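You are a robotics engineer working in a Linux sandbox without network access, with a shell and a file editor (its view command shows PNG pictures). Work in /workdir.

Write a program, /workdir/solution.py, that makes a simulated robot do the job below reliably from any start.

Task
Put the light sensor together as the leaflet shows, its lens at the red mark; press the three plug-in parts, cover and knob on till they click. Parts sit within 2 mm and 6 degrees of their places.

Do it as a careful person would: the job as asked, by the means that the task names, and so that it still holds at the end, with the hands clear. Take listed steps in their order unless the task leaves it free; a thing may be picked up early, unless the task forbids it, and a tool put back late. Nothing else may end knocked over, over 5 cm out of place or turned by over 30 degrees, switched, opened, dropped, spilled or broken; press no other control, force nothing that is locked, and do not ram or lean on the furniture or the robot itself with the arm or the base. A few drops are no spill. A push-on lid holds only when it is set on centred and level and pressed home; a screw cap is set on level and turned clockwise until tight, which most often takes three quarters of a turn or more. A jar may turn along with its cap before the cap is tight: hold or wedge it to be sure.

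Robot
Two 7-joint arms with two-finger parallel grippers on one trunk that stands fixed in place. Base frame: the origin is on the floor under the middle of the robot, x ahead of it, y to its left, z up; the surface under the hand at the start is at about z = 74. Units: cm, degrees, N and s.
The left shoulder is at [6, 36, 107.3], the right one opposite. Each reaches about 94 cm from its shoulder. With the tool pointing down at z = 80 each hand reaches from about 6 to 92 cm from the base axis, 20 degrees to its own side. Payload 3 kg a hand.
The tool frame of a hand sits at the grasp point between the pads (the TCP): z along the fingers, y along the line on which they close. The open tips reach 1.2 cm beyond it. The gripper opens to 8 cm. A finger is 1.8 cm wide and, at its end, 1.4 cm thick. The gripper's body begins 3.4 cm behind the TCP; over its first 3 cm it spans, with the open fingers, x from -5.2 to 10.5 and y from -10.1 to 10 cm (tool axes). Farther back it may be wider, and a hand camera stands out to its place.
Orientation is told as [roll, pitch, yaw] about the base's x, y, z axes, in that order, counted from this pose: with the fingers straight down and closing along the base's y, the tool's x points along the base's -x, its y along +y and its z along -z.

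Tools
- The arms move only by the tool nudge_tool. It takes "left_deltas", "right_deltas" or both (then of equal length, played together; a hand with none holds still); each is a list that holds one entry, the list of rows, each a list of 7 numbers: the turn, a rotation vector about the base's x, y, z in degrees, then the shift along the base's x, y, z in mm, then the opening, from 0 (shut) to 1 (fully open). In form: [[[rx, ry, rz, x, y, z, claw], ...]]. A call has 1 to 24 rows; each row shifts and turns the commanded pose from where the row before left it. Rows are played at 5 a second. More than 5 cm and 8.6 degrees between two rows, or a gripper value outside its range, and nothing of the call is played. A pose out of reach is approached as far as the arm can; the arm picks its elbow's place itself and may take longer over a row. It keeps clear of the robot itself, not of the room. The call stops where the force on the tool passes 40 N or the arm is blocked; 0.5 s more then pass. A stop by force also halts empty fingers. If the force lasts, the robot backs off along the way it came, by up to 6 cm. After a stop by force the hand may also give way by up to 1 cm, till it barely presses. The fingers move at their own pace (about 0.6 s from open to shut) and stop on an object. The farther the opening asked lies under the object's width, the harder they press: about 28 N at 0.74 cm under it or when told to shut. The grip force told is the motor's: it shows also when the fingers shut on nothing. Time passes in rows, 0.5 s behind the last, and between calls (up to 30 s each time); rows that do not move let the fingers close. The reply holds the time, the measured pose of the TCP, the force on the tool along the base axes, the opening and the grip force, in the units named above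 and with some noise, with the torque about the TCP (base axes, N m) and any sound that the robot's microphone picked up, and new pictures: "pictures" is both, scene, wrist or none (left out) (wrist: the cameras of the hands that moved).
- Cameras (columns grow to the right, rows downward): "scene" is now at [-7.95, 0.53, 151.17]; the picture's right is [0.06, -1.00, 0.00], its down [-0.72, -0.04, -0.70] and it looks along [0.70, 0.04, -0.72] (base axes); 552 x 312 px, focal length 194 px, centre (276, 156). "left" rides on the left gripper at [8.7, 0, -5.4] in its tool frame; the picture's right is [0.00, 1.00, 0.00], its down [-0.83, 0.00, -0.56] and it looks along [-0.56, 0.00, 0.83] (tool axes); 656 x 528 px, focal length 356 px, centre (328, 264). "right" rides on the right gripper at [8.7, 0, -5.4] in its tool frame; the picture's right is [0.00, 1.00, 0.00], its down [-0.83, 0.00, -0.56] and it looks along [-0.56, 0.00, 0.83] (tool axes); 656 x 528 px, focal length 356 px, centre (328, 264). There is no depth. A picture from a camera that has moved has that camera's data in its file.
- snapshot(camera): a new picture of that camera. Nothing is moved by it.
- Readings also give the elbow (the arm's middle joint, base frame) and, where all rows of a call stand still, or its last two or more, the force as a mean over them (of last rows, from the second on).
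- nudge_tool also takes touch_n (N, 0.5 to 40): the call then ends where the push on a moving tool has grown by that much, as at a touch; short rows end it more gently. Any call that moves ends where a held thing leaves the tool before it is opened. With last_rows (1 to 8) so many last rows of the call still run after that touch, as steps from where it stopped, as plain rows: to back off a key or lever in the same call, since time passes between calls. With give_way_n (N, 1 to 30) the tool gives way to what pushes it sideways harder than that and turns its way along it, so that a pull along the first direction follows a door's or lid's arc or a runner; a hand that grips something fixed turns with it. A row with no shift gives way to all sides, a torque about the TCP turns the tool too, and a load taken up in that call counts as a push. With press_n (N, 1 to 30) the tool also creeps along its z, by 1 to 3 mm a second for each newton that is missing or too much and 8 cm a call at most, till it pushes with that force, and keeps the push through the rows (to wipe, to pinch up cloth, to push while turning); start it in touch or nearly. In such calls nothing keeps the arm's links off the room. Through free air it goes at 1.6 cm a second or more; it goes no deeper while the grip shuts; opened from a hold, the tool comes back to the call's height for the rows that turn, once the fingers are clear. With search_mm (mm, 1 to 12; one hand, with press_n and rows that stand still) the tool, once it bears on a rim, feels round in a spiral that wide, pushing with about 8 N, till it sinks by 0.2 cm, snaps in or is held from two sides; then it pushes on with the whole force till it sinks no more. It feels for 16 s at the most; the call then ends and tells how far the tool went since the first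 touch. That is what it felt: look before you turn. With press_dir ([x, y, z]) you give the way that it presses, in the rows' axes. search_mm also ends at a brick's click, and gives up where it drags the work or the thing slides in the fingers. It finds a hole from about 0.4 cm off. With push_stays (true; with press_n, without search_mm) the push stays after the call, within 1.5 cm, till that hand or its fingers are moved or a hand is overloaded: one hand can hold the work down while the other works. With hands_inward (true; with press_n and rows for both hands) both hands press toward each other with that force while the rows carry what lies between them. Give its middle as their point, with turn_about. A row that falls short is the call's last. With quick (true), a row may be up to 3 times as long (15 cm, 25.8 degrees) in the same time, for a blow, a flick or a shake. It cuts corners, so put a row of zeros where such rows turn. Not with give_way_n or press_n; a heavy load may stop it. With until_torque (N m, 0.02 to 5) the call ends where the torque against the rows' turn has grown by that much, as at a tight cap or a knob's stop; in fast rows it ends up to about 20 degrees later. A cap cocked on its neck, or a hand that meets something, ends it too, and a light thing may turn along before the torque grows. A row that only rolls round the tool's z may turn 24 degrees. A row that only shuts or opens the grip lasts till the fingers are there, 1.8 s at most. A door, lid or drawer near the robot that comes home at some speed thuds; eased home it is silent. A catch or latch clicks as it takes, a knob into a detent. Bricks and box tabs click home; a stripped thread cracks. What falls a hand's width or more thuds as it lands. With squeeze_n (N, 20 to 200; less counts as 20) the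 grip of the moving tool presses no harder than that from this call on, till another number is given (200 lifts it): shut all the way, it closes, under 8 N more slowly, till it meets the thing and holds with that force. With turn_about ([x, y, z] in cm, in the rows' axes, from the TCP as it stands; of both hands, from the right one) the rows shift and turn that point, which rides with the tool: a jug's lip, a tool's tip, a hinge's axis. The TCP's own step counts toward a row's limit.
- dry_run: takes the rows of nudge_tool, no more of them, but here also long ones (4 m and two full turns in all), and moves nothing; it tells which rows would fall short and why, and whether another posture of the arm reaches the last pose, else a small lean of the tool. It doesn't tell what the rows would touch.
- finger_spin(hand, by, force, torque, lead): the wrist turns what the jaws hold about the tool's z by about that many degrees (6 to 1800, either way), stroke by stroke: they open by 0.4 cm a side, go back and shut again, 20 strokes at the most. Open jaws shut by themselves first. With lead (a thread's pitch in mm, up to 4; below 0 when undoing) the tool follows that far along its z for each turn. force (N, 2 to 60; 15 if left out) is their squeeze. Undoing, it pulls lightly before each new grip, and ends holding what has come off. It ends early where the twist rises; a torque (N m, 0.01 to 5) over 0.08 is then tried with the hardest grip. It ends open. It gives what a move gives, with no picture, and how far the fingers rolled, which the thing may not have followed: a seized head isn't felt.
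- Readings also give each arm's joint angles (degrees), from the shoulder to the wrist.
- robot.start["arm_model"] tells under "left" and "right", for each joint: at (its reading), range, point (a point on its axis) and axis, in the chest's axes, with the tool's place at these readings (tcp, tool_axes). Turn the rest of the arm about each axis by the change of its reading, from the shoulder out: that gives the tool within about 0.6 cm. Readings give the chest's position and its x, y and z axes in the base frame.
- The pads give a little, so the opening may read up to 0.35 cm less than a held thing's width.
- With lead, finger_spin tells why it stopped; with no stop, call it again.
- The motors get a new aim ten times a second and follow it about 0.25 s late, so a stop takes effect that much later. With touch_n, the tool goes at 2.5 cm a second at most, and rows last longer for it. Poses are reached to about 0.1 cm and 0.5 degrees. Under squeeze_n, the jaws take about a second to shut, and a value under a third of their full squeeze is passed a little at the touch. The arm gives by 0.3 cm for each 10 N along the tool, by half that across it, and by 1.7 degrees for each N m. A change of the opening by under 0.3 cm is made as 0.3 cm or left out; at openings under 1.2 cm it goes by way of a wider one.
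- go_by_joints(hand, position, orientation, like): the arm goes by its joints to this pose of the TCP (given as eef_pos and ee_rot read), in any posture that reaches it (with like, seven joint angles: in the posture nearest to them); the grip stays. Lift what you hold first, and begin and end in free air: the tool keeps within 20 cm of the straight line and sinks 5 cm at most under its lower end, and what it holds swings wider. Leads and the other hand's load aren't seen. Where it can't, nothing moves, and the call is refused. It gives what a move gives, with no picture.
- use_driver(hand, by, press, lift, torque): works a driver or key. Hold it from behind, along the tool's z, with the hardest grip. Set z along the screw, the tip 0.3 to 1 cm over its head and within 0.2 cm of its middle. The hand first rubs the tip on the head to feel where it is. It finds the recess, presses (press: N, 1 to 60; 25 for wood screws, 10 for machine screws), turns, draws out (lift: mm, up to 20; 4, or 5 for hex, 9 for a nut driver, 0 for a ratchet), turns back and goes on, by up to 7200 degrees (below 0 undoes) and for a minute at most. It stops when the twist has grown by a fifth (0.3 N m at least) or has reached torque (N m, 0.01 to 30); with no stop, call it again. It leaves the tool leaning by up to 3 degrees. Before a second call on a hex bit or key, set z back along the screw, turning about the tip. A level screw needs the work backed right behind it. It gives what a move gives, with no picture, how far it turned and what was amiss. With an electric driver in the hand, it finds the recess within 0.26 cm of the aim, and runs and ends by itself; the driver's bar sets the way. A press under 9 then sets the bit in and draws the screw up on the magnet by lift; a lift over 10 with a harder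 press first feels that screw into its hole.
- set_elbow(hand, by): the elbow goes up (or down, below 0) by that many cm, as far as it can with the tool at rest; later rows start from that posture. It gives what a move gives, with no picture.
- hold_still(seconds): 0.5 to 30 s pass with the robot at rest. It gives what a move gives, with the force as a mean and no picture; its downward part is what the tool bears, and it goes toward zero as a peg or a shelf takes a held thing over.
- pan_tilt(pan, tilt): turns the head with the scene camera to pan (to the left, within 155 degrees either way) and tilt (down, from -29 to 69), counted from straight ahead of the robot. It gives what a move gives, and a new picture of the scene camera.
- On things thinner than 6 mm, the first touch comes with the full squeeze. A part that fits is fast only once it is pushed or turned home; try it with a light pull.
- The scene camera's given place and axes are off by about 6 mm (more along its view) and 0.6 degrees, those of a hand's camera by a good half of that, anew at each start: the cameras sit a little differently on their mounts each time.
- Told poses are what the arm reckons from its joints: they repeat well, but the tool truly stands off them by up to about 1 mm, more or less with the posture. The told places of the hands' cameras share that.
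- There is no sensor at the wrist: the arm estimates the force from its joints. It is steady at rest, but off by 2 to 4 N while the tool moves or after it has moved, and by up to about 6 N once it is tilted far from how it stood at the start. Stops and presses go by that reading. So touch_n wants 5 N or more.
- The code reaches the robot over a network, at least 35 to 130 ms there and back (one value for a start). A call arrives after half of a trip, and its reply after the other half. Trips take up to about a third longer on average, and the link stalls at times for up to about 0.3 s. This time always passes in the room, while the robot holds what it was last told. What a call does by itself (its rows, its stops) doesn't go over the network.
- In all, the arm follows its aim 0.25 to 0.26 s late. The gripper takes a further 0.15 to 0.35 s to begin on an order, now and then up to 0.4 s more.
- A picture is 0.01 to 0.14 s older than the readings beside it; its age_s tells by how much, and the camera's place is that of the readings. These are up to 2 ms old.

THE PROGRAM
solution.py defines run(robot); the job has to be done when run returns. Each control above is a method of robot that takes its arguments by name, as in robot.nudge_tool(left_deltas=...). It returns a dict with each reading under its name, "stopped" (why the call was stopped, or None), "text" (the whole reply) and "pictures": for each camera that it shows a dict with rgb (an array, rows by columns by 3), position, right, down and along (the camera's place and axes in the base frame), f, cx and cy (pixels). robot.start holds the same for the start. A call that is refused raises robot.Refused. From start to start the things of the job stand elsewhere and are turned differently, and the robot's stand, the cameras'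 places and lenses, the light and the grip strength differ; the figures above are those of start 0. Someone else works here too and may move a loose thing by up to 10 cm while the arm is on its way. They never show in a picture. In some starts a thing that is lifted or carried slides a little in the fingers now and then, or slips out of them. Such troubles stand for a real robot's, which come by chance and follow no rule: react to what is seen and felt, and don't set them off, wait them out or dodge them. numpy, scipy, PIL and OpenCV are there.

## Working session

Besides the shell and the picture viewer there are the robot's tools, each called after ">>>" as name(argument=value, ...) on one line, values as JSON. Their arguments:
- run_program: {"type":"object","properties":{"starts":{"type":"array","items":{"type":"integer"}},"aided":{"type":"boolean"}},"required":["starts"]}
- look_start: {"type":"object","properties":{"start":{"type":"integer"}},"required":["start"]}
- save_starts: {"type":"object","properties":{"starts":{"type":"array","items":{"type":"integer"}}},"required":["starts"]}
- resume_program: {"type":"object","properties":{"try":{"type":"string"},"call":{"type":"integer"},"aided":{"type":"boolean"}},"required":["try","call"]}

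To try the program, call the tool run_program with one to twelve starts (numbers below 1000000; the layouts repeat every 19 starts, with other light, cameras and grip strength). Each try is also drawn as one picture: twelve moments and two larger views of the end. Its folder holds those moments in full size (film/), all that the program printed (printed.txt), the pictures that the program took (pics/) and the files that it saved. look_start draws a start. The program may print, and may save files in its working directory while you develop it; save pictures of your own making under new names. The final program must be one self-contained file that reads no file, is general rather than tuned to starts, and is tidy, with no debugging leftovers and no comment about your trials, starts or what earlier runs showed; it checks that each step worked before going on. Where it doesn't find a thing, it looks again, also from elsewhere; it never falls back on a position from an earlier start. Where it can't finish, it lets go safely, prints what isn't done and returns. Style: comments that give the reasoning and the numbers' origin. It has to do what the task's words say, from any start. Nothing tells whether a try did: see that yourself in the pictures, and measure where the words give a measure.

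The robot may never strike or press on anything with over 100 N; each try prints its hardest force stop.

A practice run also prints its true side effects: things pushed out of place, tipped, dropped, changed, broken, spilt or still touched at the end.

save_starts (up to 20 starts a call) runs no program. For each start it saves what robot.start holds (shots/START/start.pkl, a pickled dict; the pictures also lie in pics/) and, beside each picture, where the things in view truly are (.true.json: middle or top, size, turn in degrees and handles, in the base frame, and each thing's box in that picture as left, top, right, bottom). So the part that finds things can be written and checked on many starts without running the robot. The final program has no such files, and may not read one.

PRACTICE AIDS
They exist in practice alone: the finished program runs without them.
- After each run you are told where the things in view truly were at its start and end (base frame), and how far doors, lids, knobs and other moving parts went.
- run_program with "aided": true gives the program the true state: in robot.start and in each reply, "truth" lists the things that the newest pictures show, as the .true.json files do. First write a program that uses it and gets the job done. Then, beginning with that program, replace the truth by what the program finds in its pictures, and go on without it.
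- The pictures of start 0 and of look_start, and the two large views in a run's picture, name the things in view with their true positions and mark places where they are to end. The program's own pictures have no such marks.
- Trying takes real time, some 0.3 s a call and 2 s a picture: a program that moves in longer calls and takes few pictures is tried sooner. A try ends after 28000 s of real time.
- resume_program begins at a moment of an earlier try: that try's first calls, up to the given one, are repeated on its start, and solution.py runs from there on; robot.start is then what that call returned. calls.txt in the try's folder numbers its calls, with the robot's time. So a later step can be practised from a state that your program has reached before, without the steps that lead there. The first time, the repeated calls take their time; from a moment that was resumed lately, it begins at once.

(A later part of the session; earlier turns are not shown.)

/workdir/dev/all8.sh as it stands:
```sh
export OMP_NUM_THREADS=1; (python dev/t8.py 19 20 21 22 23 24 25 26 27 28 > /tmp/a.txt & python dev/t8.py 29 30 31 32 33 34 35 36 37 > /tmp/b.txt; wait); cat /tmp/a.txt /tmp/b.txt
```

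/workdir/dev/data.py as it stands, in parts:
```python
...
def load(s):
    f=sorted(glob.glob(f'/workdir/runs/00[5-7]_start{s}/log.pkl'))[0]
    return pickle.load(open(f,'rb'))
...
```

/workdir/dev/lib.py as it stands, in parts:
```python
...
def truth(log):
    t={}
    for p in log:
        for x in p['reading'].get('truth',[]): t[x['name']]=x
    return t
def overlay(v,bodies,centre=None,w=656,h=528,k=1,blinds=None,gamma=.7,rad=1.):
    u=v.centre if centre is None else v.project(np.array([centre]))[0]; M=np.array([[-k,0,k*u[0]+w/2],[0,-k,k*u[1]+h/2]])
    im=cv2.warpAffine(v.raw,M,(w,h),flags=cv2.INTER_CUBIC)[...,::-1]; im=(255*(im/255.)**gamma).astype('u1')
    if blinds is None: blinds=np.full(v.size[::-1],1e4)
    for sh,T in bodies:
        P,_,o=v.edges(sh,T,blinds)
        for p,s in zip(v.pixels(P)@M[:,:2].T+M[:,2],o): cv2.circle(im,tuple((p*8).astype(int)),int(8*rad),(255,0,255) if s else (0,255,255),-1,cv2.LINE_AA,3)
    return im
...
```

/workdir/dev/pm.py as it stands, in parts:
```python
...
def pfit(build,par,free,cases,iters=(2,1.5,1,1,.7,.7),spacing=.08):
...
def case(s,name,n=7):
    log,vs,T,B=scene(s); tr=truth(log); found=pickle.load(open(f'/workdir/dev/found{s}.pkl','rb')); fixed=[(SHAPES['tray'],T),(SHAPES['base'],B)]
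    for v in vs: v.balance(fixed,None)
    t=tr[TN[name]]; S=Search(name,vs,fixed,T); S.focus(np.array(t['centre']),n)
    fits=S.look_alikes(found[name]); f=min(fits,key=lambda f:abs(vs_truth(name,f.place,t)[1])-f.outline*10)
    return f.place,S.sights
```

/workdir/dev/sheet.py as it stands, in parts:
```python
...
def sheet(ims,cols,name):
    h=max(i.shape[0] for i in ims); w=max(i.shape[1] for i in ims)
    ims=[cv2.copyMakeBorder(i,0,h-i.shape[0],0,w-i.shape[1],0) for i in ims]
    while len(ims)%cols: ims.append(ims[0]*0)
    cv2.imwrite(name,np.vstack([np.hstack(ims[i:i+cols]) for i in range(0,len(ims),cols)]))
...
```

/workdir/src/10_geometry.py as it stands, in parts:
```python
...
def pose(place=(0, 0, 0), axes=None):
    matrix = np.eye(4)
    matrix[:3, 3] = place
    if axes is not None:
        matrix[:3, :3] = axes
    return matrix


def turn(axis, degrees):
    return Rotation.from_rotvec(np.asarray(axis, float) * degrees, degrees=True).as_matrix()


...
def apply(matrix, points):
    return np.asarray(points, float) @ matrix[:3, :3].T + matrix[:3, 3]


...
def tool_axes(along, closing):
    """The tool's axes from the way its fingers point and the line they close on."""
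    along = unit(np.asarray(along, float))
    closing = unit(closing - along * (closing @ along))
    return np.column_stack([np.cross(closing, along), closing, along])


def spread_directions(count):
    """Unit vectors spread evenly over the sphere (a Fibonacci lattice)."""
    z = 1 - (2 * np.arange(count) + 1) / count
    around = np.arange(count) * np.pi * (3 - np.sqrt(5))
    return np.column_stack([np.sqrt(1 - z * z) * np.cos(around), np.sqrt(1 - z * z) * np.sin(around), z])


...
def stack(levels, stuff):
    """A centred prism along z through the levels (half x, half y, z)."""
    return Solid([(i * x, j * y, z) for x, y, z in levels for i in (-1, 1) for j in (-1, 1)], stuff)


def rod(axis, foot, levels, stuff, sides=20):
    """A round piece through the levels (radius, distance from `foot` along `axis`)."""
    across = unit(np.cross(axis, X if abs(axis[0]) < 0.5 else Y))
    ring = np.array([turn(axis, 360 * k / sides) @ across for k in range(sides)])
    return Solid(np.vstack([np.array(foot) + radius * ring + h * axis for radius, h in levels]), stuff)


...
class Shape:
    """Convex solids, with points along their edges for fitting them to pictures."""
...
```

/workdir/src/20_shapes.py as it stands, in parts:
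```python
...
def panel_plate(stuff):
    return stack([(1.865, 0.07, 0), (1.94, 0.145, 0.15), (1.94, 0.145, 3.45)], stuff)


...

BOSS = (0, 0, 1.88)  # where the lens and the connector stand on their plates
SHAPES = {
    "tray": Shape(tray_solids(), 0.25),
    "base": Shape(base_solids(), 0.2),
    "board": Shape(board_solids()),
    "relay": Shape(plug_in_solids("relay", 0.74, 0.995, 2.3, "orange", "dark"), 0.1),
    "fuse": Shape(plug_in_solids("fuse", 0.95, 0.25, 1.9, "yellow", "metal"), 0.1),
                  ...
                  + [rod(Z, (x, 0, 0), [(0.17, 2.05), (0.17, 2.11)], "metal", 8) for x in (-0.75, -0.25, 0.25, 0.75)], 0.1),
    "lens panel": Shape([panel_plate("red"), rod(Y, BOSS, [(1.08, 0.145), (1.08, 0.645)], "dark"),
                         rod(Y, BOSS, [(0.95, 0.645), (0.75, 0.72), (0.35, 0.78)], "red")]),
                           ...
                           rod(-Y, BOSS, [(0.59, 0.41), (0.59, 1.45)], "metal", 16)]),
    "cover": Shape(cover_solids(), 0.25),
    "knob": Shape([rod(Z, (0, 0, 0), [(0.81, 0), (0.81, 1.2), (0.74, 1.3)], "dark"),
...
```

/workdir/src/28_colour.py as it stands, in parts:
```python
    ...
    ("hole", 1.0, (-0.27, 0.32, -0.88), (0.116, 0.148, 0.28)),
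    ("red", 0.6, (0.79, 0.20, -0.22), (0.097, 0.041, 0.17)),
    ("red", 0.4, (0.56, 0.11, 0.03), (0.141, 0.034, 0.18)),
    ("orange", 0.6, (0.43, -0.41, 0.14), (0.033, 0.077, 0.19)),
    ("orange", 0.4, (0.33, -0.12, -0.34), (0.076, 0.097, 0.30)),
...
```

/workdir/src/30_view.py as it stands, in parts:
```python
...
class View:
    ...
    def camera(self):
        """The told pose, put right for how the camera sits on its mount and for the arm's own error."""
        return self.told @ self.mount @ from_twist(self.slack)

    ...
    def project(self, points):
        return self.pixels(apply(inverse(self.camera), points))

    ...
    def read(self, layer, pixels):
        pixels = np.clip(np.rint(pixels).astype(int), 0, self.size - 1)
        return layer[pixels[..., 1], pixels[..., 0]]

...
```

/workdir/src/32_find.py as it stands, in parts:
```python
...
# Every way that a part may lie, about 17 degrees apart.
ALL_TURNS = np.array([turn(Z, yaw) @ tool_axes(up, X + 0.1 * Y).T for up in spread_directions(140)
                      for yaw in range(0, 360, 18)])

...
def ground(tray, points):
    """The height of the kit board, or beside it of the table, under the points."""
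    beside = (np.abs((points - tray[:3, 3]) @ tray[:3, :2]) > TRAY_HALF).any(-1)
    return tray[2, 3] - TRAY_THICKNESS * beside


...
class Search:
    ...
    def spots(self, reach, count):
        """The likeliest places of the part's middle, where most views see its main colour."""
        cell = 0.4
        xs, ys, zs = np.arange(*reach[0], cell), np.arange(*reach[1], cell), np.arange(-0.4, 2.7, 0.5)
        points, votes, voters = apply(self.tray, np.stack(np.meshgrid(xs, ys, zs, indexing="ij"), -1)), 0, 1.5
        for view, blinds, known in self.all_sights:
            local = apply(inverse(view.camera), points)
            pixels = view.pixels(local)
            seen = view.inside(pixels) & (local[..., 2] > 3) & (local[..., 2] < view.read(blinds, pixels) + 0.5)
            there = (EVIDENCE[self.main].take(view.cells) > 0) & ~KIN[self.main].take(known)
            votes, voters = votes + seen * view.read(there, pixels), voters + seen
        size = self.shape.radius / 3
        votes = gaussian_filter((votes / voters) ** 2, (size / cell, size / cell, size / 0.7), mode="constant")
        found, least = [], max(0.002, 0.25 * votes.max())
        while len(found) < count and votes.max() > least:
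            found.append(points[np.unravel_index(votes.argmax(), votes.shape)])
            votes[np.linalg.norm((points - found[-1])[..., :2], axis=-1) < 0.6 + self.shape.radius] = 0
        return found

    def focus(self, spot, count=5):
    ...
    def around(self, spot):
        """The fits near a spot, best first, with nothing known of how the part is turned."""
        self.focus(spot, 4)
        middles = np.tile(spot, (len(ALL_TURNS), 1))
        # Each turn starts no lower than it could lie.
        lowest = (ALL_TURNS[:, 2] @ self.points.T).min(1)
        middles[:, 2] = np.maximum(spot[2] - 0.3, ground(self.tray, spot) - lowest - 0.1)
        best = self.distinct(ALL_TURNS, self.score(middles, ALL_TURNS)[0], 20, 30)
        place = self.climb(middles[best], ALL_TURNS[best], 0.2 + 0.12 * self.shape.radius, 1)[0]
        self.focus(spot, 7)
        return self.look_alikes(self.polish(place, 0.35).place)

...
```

```bash
cd /workdir && cat > dev/m5.py <<'E'
exec(open('/workdir/dev/pm.py').read())
cases=[case(s,'lens panel') for s in(24,32,28,21,33,35,36,23)]
def build(p):
    return [stack([(p['w']-p['c'],p['t']-p['c'],0),(p['w'],p['t'],p['hc']),(p['w'],p['t'],p['h'])],'red'),rod(Y,(0,0,p['zb']),[(p['r'],p['t']),(p['r'],p['L'])],'dark',24),rod(Y,(0,0,p['zb']),[(p['r1'],p['L']),(p['r2'],p['L2']),(.35,p['L3'])],'red',20)]
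p0=dict(zb=1.85,t=.145,w=1.94,c=.075,hc=.15,h=3.45,r=1.08,L=.645,r1=.95,r2=.75,L2=.72,L3=.78)
par,cs=pfit(build,p0,list(p0),cases,(2,1.5,1,1,.7,.7,.7,.7,.7,.7))
sh=Shape(build(par),.12); ims=[]
for ci,vi in((0,0),(0,1),(0,2),(0,3),(4,0),(4,1),(7,0),(7,1)):
    T,sights=cs[ci]; v,bl,_=sights[vi]
    c=apply(T,sh.middle); ims.append(overlay(v,[(sh,T)],c,440,400,360/(5.2*v.focal/np.linalg.norm(v.camera[:3,3]-c)),bl))
a=cv2.imread('v/a.png')[:400]; sheet([a[:,440*i:440*i+440] for i in range(4)]+ims,4,'v/b.png')
print([ (round(apply(T,sh.corners)[:,2].min(),2).item(),round(np.degrees(np.arccos(T[2,2])),1).item()) for T,_ in cs])
E
OMP_NUM_THREADS=1 python dev/m5.py
```

```text
0.739 zb=1.806 t=0.144 w=1.943 c=0.079 hc=0.032 h=3.462 r=1.129 L=0.734 r1=0.958 r2=0.850 L2=0.880 L3=0.821
[(74.84, 1.7), (74.9, 1.4), (74.84, 90.1), (74.84, 90.0), (74.77, 89.7), (74.75, 89.8), (74.88, 89.8), (74.89, 65.4)]
```

View /workdir/v/b.png

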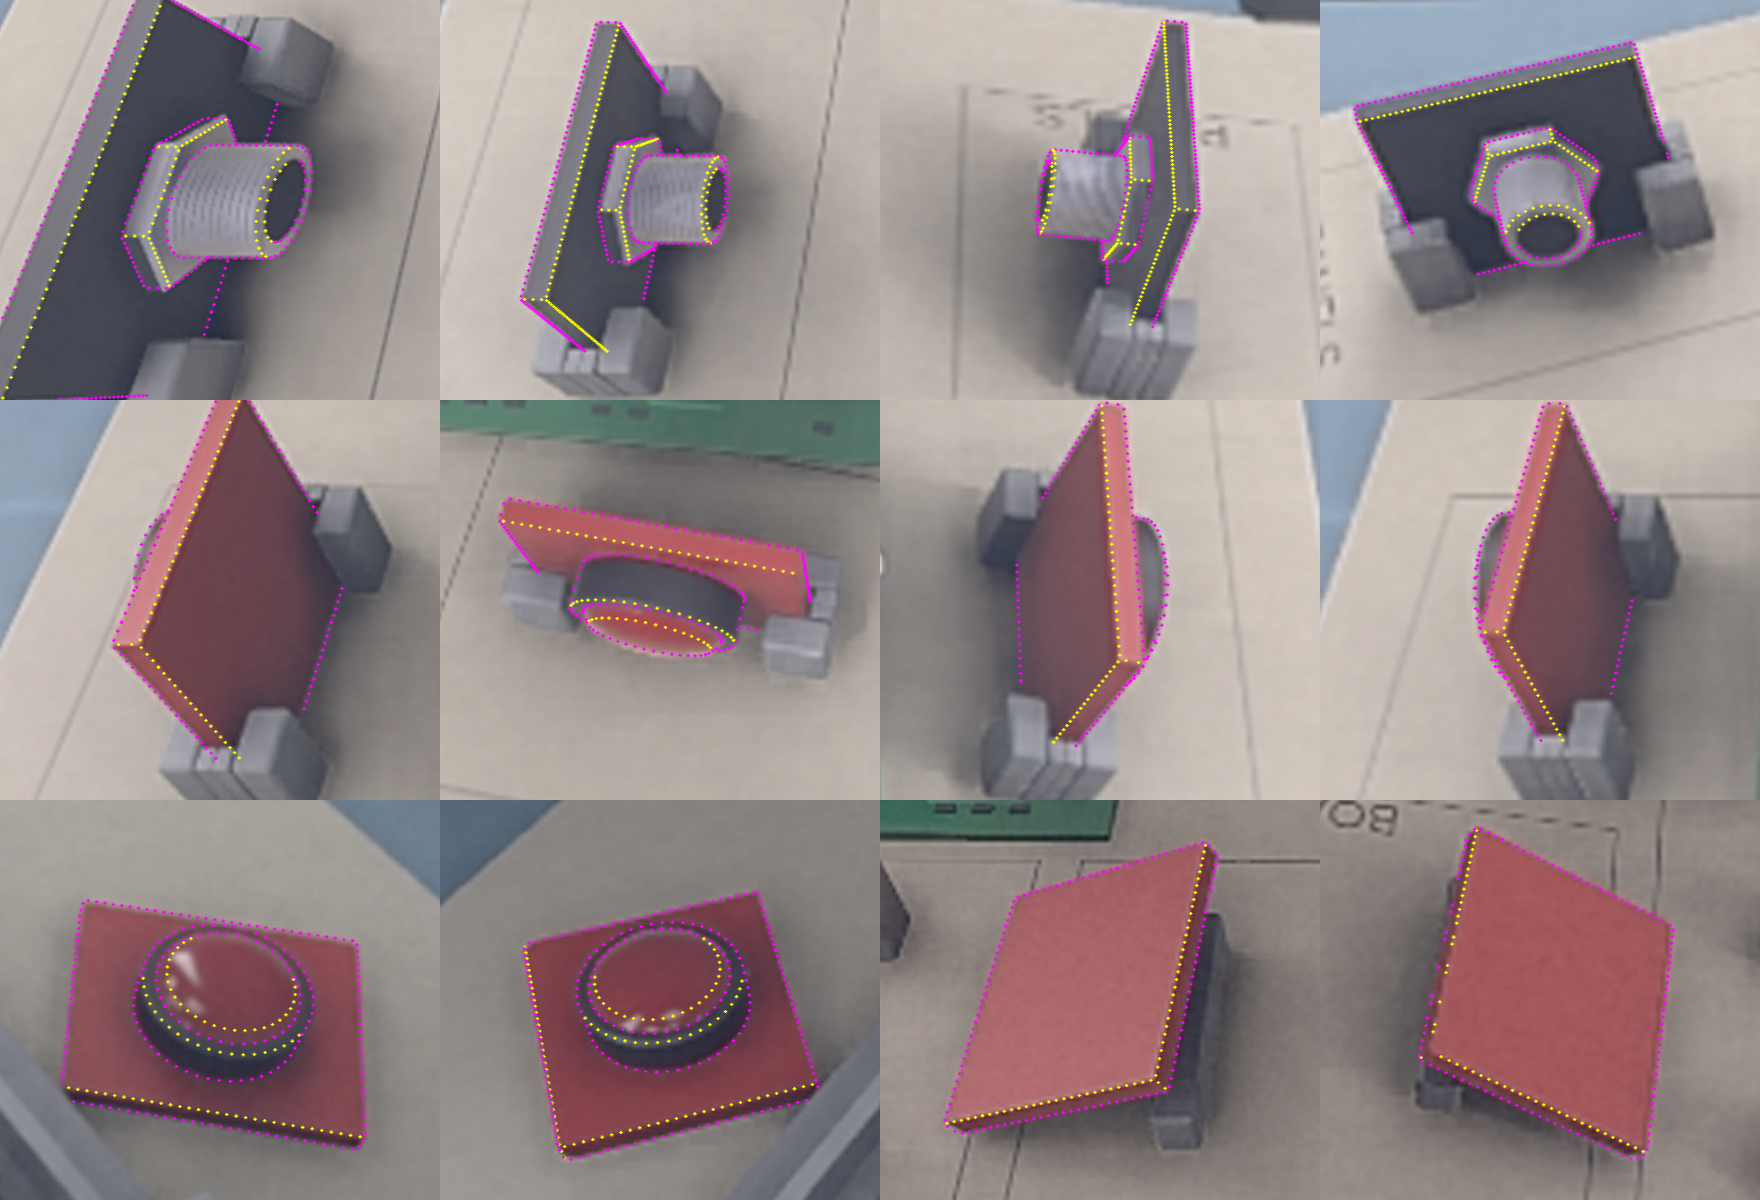

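```bash
cd /workdir && cat > dev/m6.py <<'E'
exec(open('/workdir/dev/pm.py').read())
def build(p):
    return [stack([(p['w']-p['c'],p['t']-p['c'],0),(p['w'],p['t'],p['hc']),(p['w'],p['t'],p['h'])],'red'),rod(Y,(0,0,p['zb']),[(p['r'],p['t']),(p['r'],p['L']-p['b']),(p['r']-p['b'],p['L'])],'dark',24),rod(Y,(0,0,p['zb']),[(p['r1'],p['L']),(p['r2'],p['L2']),(.35,p['L3'])],'red',20)]
p0=dict(zb=1.73,t=.145,w=1.94,c=.001,hc=.15,h=3.46,r=1.12,L=.72,b=.05,r1=.95,r2=.75,L2=.8,L3=.86)
cases=[]
for s in (19,20,21,25,27,28,29,30,31,33,34,35,36,37):
    T,si=case(s,'lens panel',6); t=truth(load(s))['lens panel']
    d=(np.degrees(np.arctan2(T[1,2],T[0,2]))-t['yaw']+45)%360-45
    if abs(d-180)<45 or abs(d-270)<45: T=T@pose((0,0,3.46),turn(Y,180))
    print(s,round(d),end=' '); pfit(build,p0,['zb'],[(T,si)],(2,1.5,1,1,.7,.7)); cases.append((T,si))
par,cs=pfit(build,{**p0,'c':.05},list(p0),cases,(2,1.5,1,1,.7,.7,.7,.7))
sh=Shape(build(par),.2); ims=[]
for ci in(1,2,4,7):
  for vi in(0,1):
    T,sights=cs[ci]; v,bl,_=sights[vi]
    c=apply(T,sh.middle); im=overlay(v,[],c,440,400,400/(5.2*v.focal/np.linalg.norm(v.camera[:3,3]-c)),bl); k=400/(5.2*v.focal/np.linalg.norm(v.camera[:3,3]-c))
    u=(v.project(apply(T,[[0,.14,3.46]]))[0]-v.project([c])[0])*-k+(220,200); cv2.circle(im,tuple(u.astype(int)),4,(0,255,0),-1); ims.append(im)
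sheet(ims,4,'v/a.png')
E
OMP_NUM_THREADS=1 python dev/m6.py
```

```text
19 179 0.594 zb=1.651
20 -15 0.715 zb=1.783
21 -2 0.766 zb=1.788
25 -4 0.741 zb=1.769
27 268 0.728 zb=1.671
28 182 0.724 zb=1.668
29 -7 0.731 zb=1.780
30 0 0.729 zb=1.787
31 0 0.748 zb=1.794
33 8 0.686 zb=1.787
34 184 0.705 zb=1.680
35 -2 0.725 zb=1.787
36 281 0.696 zb=1.682
37 -3 0.744 zb=1.793
0.711 zb=1.761 t=0.137 w=1.946 c=0.090 hc=0.144 h=3.470 r=1.112 L=0.747 b=0.062 r1=0.961 r2=0.768 L2=0.854 L3=0.860
```

View /workdir/v/a.png

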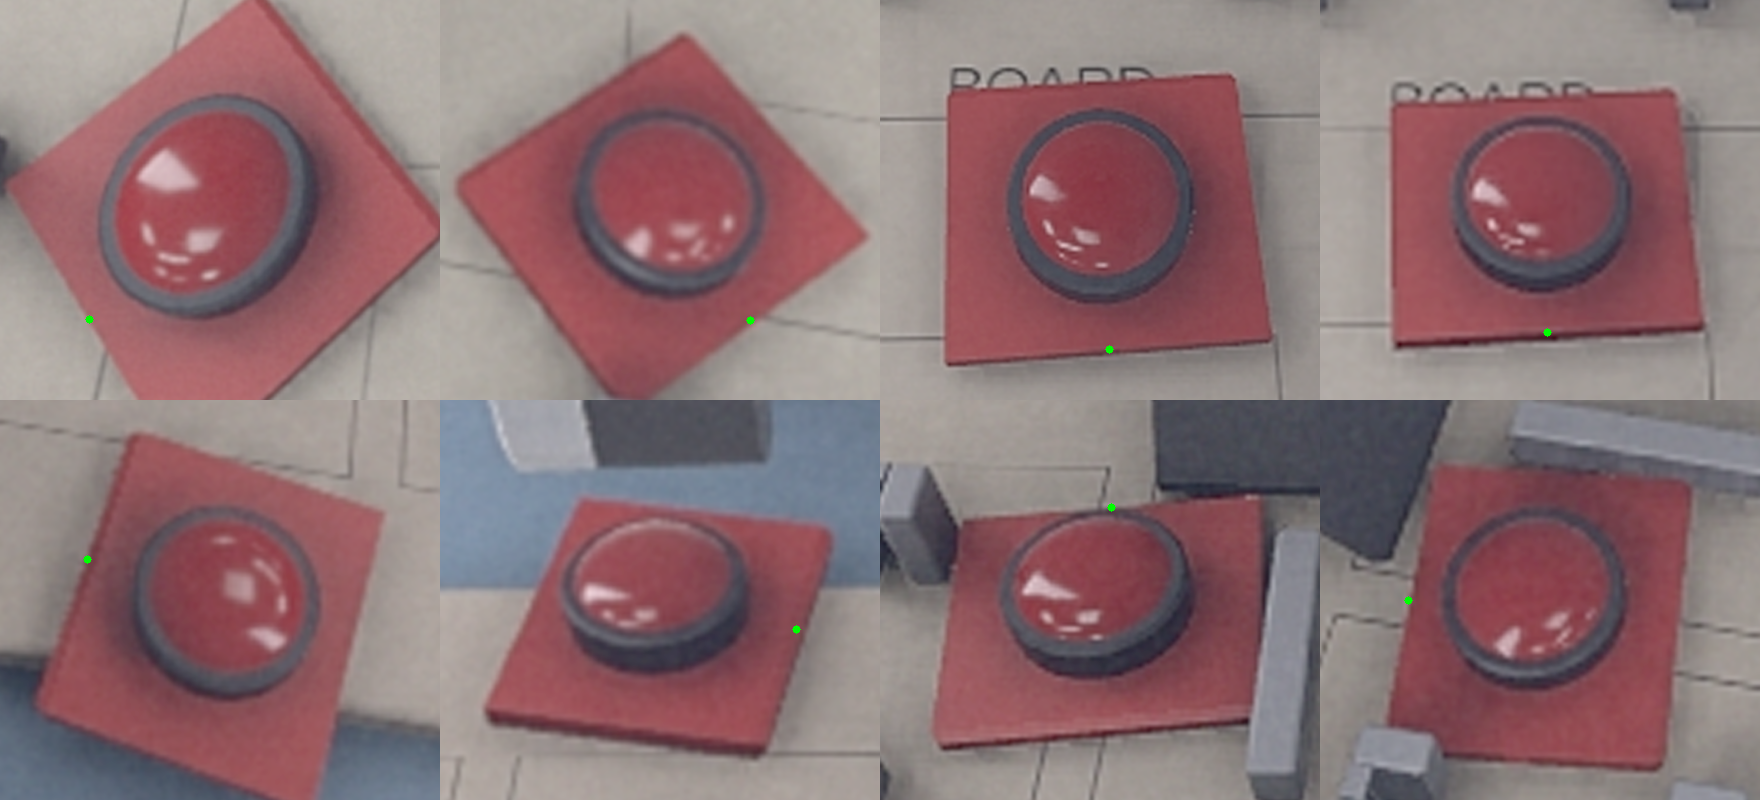

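```bash
cd /workdir && python - <<'E'
s=open('/workdir/src/20_shapes.py').read()
s=s.replace("stack([(1.865, 0.07, 0), (1.94, 0.145, 0.15), (1.94, 0.145, 3.45)], stuff)","stack([(1.86, 0.07, 0), (1.94, 0.148, 0.15), (1.94, 0.148, 3.46)], stuff)")
s=s.replace("BOSS = (0, 0, 1.88)  # where the lens and the connector stand on their plates","BOSS = (0, 0, 1.79)  # where the lens and the connector stand on their plates: a little above the middle")
a=s.index('    "lens panel": Shape'); b=s.index('    "cover": Shape')
s=s[:a]+'''    "lens panel": Shape([panel_plate("red"), rod(Y, BOSS, [(1.11, 0.148), (1.11, 0.69), (1.05, 0.745)], "dark", 24),
                         rod(Y, BOSS, [(0.96, 0.745), (0.7, 0.84), (0.35, 0.9)], "red")], 0.12),
    "socket panel": Shape([panel_plate("slate"), rod(-Y, BOSS, [(0.913, 0.148), (0.913, 0.445)], "metal", 6, 30),
                           rod(-Y, BOSS, [(0.61, 0.445), (0.61, 1.445)], "metal", 16),
                           rod(-Y, BOSS, [(0.455, 1.35), (0.455, 1.455)], "hole", 12)], 0.12),
'''+s[b:]
open('/workdir/src/20_shapes.py','w').write(s)
s=open('/workdir/src/10_geometry.py').read()
s=s.replace("def rod(axis, foot, levels, stuff, sides=20):","def rod(axis, foot, levels, stuff, sides=20, twist=0):").replace("turn(axis, 360 * k / sides)","turn(axis, twist + 360 * k / sides)")
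open('/workdir/src/10_geometry.py','w').write(s)
s=open('/workdir/src/28_colour.py').read()
s=s.replace('''    ("red", 0.6, (0.79, 0.20, -0.22), (0.097, 0.041, 0.17)),
    ("red", 0.4, (0.56, 0.11, 0.03), (0.141, 0.034, 0.18)),
''','''    ("red", 0.5, (0.79, 0.20, -0.22), (0.097, 0.041, 0.17)),
    ("red", 0.3, (0.56, 0.11, 0.03), (0.141, 0.034, 0.18)),
    ("red", 0.2, (0.38, 0.13, -0.50), (0.120, 0.050, 0.25)),
''')
open('/workdir/src/28_colour.py','w').write(s)
s=open('/workdir/src/32_find.py').read()
s=s.replace('''        votes = gaussian_filter((votes / voters) ** 2, (size / cell, size / cell, size / 0.7), mode="constant")
        found, least = [], max(0.002, 0.25 * votes.max())
        while len(found) < count and votes.max() > least:
            found.append(points[np.unravel_index(votes.argmax(), votes.shape)])
            votes[np.linalg.norm((points - found[-1])[..., :2], axis=-1) < 0.6 + self.shape.radius] = 0
        return found
''','''        votes = (votes / voters) ** 3
        heaps = gaussian_filter(votes, (size / cell, size / cell, size / 0.7), mode="constant")
        found, least = [], max(0.001, 0.2 * heaps.max())
        while len(found) < count and heaps.max() > least:
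            spot = peak = points[np.unravel_index(heaps.argmax(), heaps.shape)]
            for _ in range(4):  # on to the middle of the votes that one such part could cover
                near = np.linalg.norm((points - spot)[..., :2], axis=-1) < self.shape.radius
                spot = np.average(points[near], 0, votes[near] + 1e-9)
            heaps[near | (np.linalg.norm((points - peak)[..., :2], axis=-1) < self.shape.radius)] = 0
            found.append(spot)
        return found
''')
s=s.replace('''        # Each turn starts no lower than it could lie.
        lowest = (ALL_TURNS[:, 2] @ self.points.T).min(1)
        middles[:, 2] = np.maximum(spot[2] - 0.3, ground(self.tray, spot) - lowest - 0.1)
''','''        # Each turn starts resting on the ground, unless the spot is clearly higher than that.
        floor = ground(self.tray, spot + self.shape.radius / 2 * np.array([X, Y, -X, -Y])).mean()
        middles[:, 2] = np.maximum(spot[2] - 0.6, floor - (ALL_TURNS[:, 2] @ self.points.T).min(1))
''')
s=s.replace('''ALL_TURNS = np.array([turn(Z, yaw) @ tool_axes(up, X + 0.1 * Y).T for up in spread_directions(140)
                      for yaw in range(0, 360, 18)])''','''ALL_TURNS = np.array([turn(Z, yaw) @ tool_axes(up, X + 0.1 * Y).T for yaw in range(0, 360, 15)
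                      for up in np.vstack([np.eye(3), -np.eye(3), spread_directions(110)])])''')
open('/workdir/src/32_find.py','w').write(s)
E
python - <<'E'
exec(open('/workdir/dev/lib.py').read())
print(SHAPES['socket panel'].solids[1].corners[:3])
E
bash dev/all8.sh
```

```text
[[-0.456 -0.148  2.581]
 [-0.913 -0.148  1.79 ]
 [-0.456 -0.148  0.999]]
19 bo2:58/52 co2:51/71~0.94 le1:74/69~0.88 re1:68/64 pl1:75/63 fu1:67/66 so1:69/73~1.00 kn5:51/17~0.96[d[-15.74   2.45   1.23] t120] 23
20 bo1:59/64 co3:59/20~0.93[d[0.31 0.03 0.65] t161] le1:65/78~0.93[d[0.04 0.08 0.18] t0] re1:66/77 pl1:68/79 fu1:79/77 so1:73/74~0.97[d[0.01 0.11 0.16] t98] kn1:54/83 17
21 bo1:50/75 co2:49/82~0.99 le1:72/82~0.91 re1:84/81 pl1:76/73 fu1:82/71 so1:82/84~0.95 kn1:50/85 21
22 bo1:56/71 co1:47/77~0.99 le1:59/79~0.96[d[-0.04  0.08  0.19] t0] re1:77/80 pl1:68/68 fu1:-11/26~1.71[d[-0.67 -0.09  0.48] t-11] so1:79/67~0.89 kn1:52/85 15
23 bo1:57/73[d[-0.13  0.12  0.14] t0] co1:55/76~0.87 le1:91/78~0.90 re1:82/78 pl1:74/68 fu1:81/66 so1:54/85~0.95 kn1:54/81 20
24 bo1:60/71 co2:70/77~0.99 le1:53/78~0.94 re1:51/74 pl1:74/80 fu1:60/72 so3:52/76~0.97 kn1:55/83 19
25 bo1:67/71 co1:60/83~0.98 le1:65/76~0.98 re1:80/78 pl1:69/77 fu1:64/71 so1:74/69~0.98[d[ 0.06 -0.06  0.05] t98] kn1:67/74 14
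26 bo2:56/59 co2:34/19[d[-0.2  -0.23  1.44] t153] le1:46/66~0.94 re1:83/76 pl1:70/67 fu1:70/72 so3:36/75 kn5:32/36~0.86[d[ 6.65 29.61  0.24] t170] 27
27 bo1:70/65 co1:53/75~0.89 le1:65/80~0.96[d[0.   0.12 0.22] t0] re1:87/79 pl1:75/72 fu1:77/78 so1:60/73~0.95[d[-0.03 -0.01  0.15] t98] kn1:46/88 19
28 bo1:60/76 co1:63/84~0.93 le1:78/79~0.96 re1:80/82 pl1:79/76 fu1:78/76 so1:70/88~0.91 kn1:60/81 18
29 bo2:66/58 co1:59/67~0.96 le1:66/80~0.90[d[0.01 0.02 0.22] t0] re1:60/75 pl1:76/75 fu1:82/68 so1:79/80~0.89 kn1:57/86 21
30 bo1:68/74 co2:48/73~0.86 le1:65/77[d[0.09 0.1  0.2 ] t-0] re1:70/80 pl1:75/78 fu1:75/75 so1:84/86~0.92 kn1:50/87 17
31 bo1:63/70 co2:56/76~0.90 le1:76/84~0.86[d[-0.02  0.12  0.16] t-0] re1:72/80 pl1:70/68 fu1:74/77 so1:47/77~0.89 kn1:54/79 19
32 bo1:59/69 co1:58/82~1.00 le1:77/78~0.99 re1:71/77 pl1:73/72 fu1:75/78 so1:54/77~0.99[d[0.11 0.03 0.15] t98] kn1:46/86 19
33 bo1:65/69 co1:68/75~0.88 le1:74/78~0.86 re1:84/75 pl1:77/74 fu1:80/69 so1:76/85~0.99 kn1:58/86 22
34 bo1:69/75 co3:44/79 le1:78/76~0.95[d[ 0.04 -0.01  0.22] t-0] re1:57/75 pl1:80/71 fu1:64/79 so2:42/74~0.86[d[-0.01  0.01  0.22] t176] kn5:68/23~0.98[d[  5.1  -19.25   0.64] t129] 26
35 bo1:62/72 co1:63/80~0.95 le1:75/81~0.87 re1:80/81 pl1:79/74 fu1:76/80 so1:91/82~0.91 kn1:58/81 19
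36 bo1:64/69 co1:51/80~0.89 le1:75/80~0.92[d[0.08 0.03 0.22] t0] re1:58/66 pl1:78/67 fu1:74/70 so1:53/80~0.92 kn5:31/81 22
37 bo1:60/67 co1:50/73~0.95 le1:66/82~0.91 re1:83/76 pl1:72/78 fu1:81/78 so5:29/72~0.98 kn5:42/82 23
```

```bash
cd /workdir; ls; ls src dev runs | head -100; wc -l src/*.py; cat src/00_head.py src/10_geometry.py
```

```text
dev
pics
runs
shots
solution.py
src
start0
tab.py
v
dev:
all8.sh
ba.py
base.py
cal.pkl
colours.pkl
data.py
dbg.py
e1.py
e2.py
e3.py
e4.py
fit0.py
found19.pkl
found20.pkl
found21.pkl
found22.pkl
found23.pkl
found24.pkl
found25.pkl
found26.pkl
found27.pkl
found28.pkl
found29.pkl
found30.pkl
found31.pkl
found32.pkl
found33.pkl
found34.pkl
found35.pkl
found36.pkl
found37.pkl
kin0.py
lib.py
m1.py
m2.py
m3.py
m4.py
m5.py
m6.py
ortho.py
pm.py
sheet.py
show.py
t1.py
t10.py
t2.py
t3.py
t4.py
t5.py
t6.py
t7.py
t8.py
t9.py
up.py

runs:
002_start0
003_start0
004_start0
005_start20
005_start22
006_start19
006_start21
006_start23
006_start24
006_start25
006_start26
006_start27
006_start28
006_start29
007_start30
007_start31
007_start32
007_start33
007_start34
007_start35
007_start36
007_start37

src:
00_head.py
10_geometry.py
20_shapes.py
25_hand.py
28_colour.py
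30_view.py
32_find.py
40_arms.py
   12 src/00_head.py
  193 src/10_geometry.py
   85 src/20_shapes.py
   34 src/25_hand.py
   67 src/28_colour.py
  253 src/30_view.py
  170 src/32_find.py
   85 src/40_arms.py
  899 total
import functools
import itertools
from typing import NamedTuple

import cv2
import numpy as np
from scipy.ndimage import gaussian_filter
from scipy.spatial import ConvexHull
from scipy.spatial.transform import Rotation

HANDS = ("left", "right")
X, Y, Z = np.eye(3)


# --------------------------------------------------------------------------
# Poses (4 x 4 matrices, cm) and shapes (sets of convex solids)
# --------------------------------------------------------------------------

def pose(place=(0, 0, 0), axes=None):
    matrix = np.eye(4)
    matrix[:3, 3] = place
    if axes is not None:
        matrix[:3, :3] = axes
    return matrix


def turn(axis, degrees):
    return Rotation.from_rotvec(np.asarray(axis, float) * degrees, degrees=True).as_matrix()


def unit(vector):
    return vector / (np.linalg.norm(vector, axis=-1, keepdims=True) + 1e-12)


def inverse(matrix):
    return pose(-matrix[:3, :3].T @ matrix[:3, 3], matrix[:3, :3].T)


def apply(matrix, points):
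    return np.asarray(points, float) @ matrix[:3, :3].T + matrix[:3, 3]


def shifted(matrix, shift):
    """The pose moved along the axes that it is given in."""
    return pose(shift) @ matrix


def turned_about(matrix, point, axes):
    return pose(point - axes @ point, axes) @ matrix


def from_twist(twist):
    """A small motion (shift, then rotation vector in radians) as a pose."""
    return pose(twist[:3], Rotation.from_rotvec(twist[3:]).as_matrix())


def to_twist(matrix):
    return np.r_[matrix[:3, 3], Rotation.from_matrix(matrix[:3, :3]).as_rotvec()]


def adjoint(matrix):
    """Turns a twist given in the pose's own axes into the same twist in the outer axes."""
    axes = matrix[:3, :3]
    return np.block([[axes, np.cross(matrix[:3, 3], axes.T).T], [np.zeros((3, 3)), axes]])


def angle_between(a, b):
    """Degrees between the orientations of two poses."""
    return np.degrees(np.arccos(np.clip((np.trace(a[:3, :3].T @ b[:3, :3]) - 1) / 2, -1, 1)))


def tool_axes(along, closing):
    """The tool's axes from the way its fingers point and the line they close on."""
    along = unit(np.asarray(along, float))
    closing = unit(closing - along * (closing @ along))
    return np.column_stack([np.cross(closing, along), closing, along])


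def spread_directions(count):
    """Unit vectors spread evenly over the sphere (a Fibonacci lattice)."""
    z = 1 - (2 * np.arange(count) + 1) / count
    around = np.arange(count) * np.pi * (3 - np.sqrt(5))
    return np.column_stack([np.sqrt(1 - z * z) * np.cos(around), np.sqrt(1 - z * z) * np.sin(around), z])


class Solid:
    """A convex piece of one stuff; `rounding` is the radius of its edges."""

    def __init__(self, corners, stuff, rounding=0.0):
        self.corners, self.stuff, self.rounding = np.array(corners, float), stuff, rounding
        hull = ConvexHull(self.corners)
        _, first, face = np.unique(hull.equations.round(4) + 0.0, axis=0, return_index=True, return_inverse=True)
        face = face.ravel()
        self.planes = hull.equations[first]
        self.triangles = [(self.corners[t], self.planes[f, :3]) for t, f in zip(hull.simplices, face)]
        self.faces = []
        for f, plane in enumerate(self.planes):
            rim = self.corners[np.unique(hull.simplices[face == f])]
            spokes = rim - rim.mean(0)
            self.faces.append(rim[np.argsort(np.arctan2(np.cross(spokes[0], spokes) @ plane[:3], spokes @ spokes[0]))])
        self.edges = [(*np.delete(hull.simplices[i], k), face[i], face[j])
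                      for i, row in enumerate(hull.neighbors) for k, j in enumerate(row)
                      if i < j and face[i] != face[j]]


def box(x, y, z, stuff, rounding=0.0):
    """Each extent is a pair (from, to), or one number for +- that much."""
    spans = [(-s, s) if np.isscalar(s) else s for s in (x, y, z)]
    return Solid(list(itertools.product(*spans)), stuff, rounding)


def stack(levels, stuff):
    """A centred prism along z through the levels (half x, half y, z)."""
    return Solid([(i * x, j * y, z) for x, y, z in levels for i in (-1, 1) for j in (-1, 1)], stuff)


def rod(axis, foot, levels, stuff, sides=20, twist=0):
    """A round piece through the levels (radius, distance from `foot` along `axis`)."""
    across = unit(np.cross(axis, X if abs(axis[0]) < 0.5 else Y))
    ring = np.array([turn(axis, twist + 360 * k / sides) @ across for k in range(sides)])
    return Solid(np.vstack([np.array(foot) + radius * ring + h * axis for radius, h in levels]), stuff)


def frame(x, y, half_x, half_y, wall, z, stuff):
    """Four walls round a rectangular opening with its middle at (x, y)."""
    return ([box((x - half_x - wall, x + half_x + wall), (y + s * half_y, y + s * (half_y + wall)), z, stuff)
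             for s in (-1, 1)]
            + [box((x + s * half_x, x + s * (half_x + wall)), (y - half_y, y + half_y), z, stuff) for s in (-1, 1)])


class Shape:
    """Convex solids, with points along their edges for fitting them to pictures."""

    def __init__(self, solids, spacing=0.15):
        self.solids = solids
        self.planes = np.vstack([s.planes for s in solids]).astype(np.float32)
        self.first_plane = np.cumsum([0] + [len(s.planes) for s in solids[:-1]])
        self.corners = np.vstack([s.corners for s in solids])
        self.low, self.high = self.corners.min(0), self.corners.max(0)
        self.middle = (self.low + self.high) / 2
        self.radius = np.linalg.norm(self.corners - self.middle, axis=1).max()
        self.stuffs = sorted({s.stuff for s in solids})
        self._sample_edges(spacing)

    def _sample_edges(self, spacing):
        rows, offset = [], 0
        for solid in self.solids:
            for a, b, i, j in solid.edges:
                length = np.linalg.norm(solid.corners[b] - solid.corners[a])
                count = max(1, int(length / spacing))
                rows += [(a + offset, b + offset, (k + 0.5) / count, solid.rounding,
                          self.stuffs.index(solid.stuff), *solid.planes[i, :3], *solid.planes[j, :3])
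                         for k in range(count)]
            offset += len(solid.corners)
        rows = np.array(rows)
        a, b = self.corners[rows[:, 0].astype(int)], self.corners[rows[:, 1].astype(int)]
        points, one, two = a + rows[:, 2:3] * (b - a), rows[:, 5:8], rows[:, 8:11]
        # An edge doesn't show where a neighbouring solid carries one of its faces straight on.
        lean = (one * two).sum(1, keepdims=True)
        past_one, past_two = unit(two - lean * one), unit(one - lean * two)
        keep, sharp = self.distance(points) > -0.004, lean[:, 0] < 0.85
        for normal, past in ((one, past_one), (two, past_two)):
            keep &= ~(sharp & (self.distance(points + 0.03 * past - 0.01 * normal) < 0)
                      & (self.distance(points + 0.03 * past + 0.01 * normal) > 0))
        self.edge_rows = rows[keep]
        self.edge_points, self.edge_ways = points[keep], unit(b - a)[keep]
        self.edge_normals = one[keep], two[keep]
        self.edge_rounding, self.edge_stuff = rows[keep, 3:4], rows[keep, 4].astype(int)
        self.edge_sharp = sharp[keep]

    def distance(self, points):
        """How far points lie outside (below 0: inside); too small, never too large, near corners."""
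        depth = points.astype(np.float32) @ self.planes[:, :3].T + self.planes[:, 3]
        return np.maximum.reduceat(depth, self.first_plane, axis=1).min(1)

    def hides(self, points, eye, shrink=0.012):
        """Whether the line from each point to the eye passes through the shape."""
        hidden = np.zeros(len(points), bool)
        ray = eye - points
        along = np.clip(((self.middle - points) * ray).sum(1) / (ray * ray).sum(1), 0, 1)
        near = np.linalg.norm(points + along[:, None] * ray - self.middle, axis=1) < self.radius
        if near.any():
            start = points[near].astype(np.float32) @ self.planes[:, :3].T + (self.planes[:, 3] + shrink)
            slope = ray[near].astype(np.float32) @ self.planes[:, :3].T + np.float32(1e-9)
            cut = -start / slope
            enter = np.maximum.reduceat(np.where(slope < 0, cut, 0), self.first_plane, axis=1)
            leave = np.minimum.reduceat(np.where(slope > 0, cut, 1), self.first_plane, axis=1)
            hidden[near] = (np.maximum(enter, 0) < np.minimum(leave, 1)).any(1)
        return hidden

    def surface(self, spacing):
        """Points over the outer surface: places, normals, areas and the index of their stuff."""
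        rows = []
        for solid in self.solids:
            for (a, b, c), normal in solid.triangles:
                area = np.linalg.norm(np.cross(b - a, c - a)) / 2
                count = max(1, int(round(area / spacing ** 2)))
                # The plastic-number lattice, folded into the triangle, covers it evenly.
                u = (1 / 3 + np.arange(count)[:, None] * np.array([0.754878, 0.569840])) % 1
                u = np.where(u.sum(1, keepdims=True) > 1, 1 - u, u)
                rows += [(*p, *normal, area / count, self.stuffs.index(solid.stuff))
                         for p in a + u[:, :1] * (b - a) + u[:, 1:] * (c - a)]
        rows = np.array(rows)
        rows = rows[self.distance(rows[:, :3] + 0.003 * rows[:, 3:6]) > 0]
        return rows[:, :3], rows[:, 3:6], rows[:, 6], rows[:, 7].astype(int)
```

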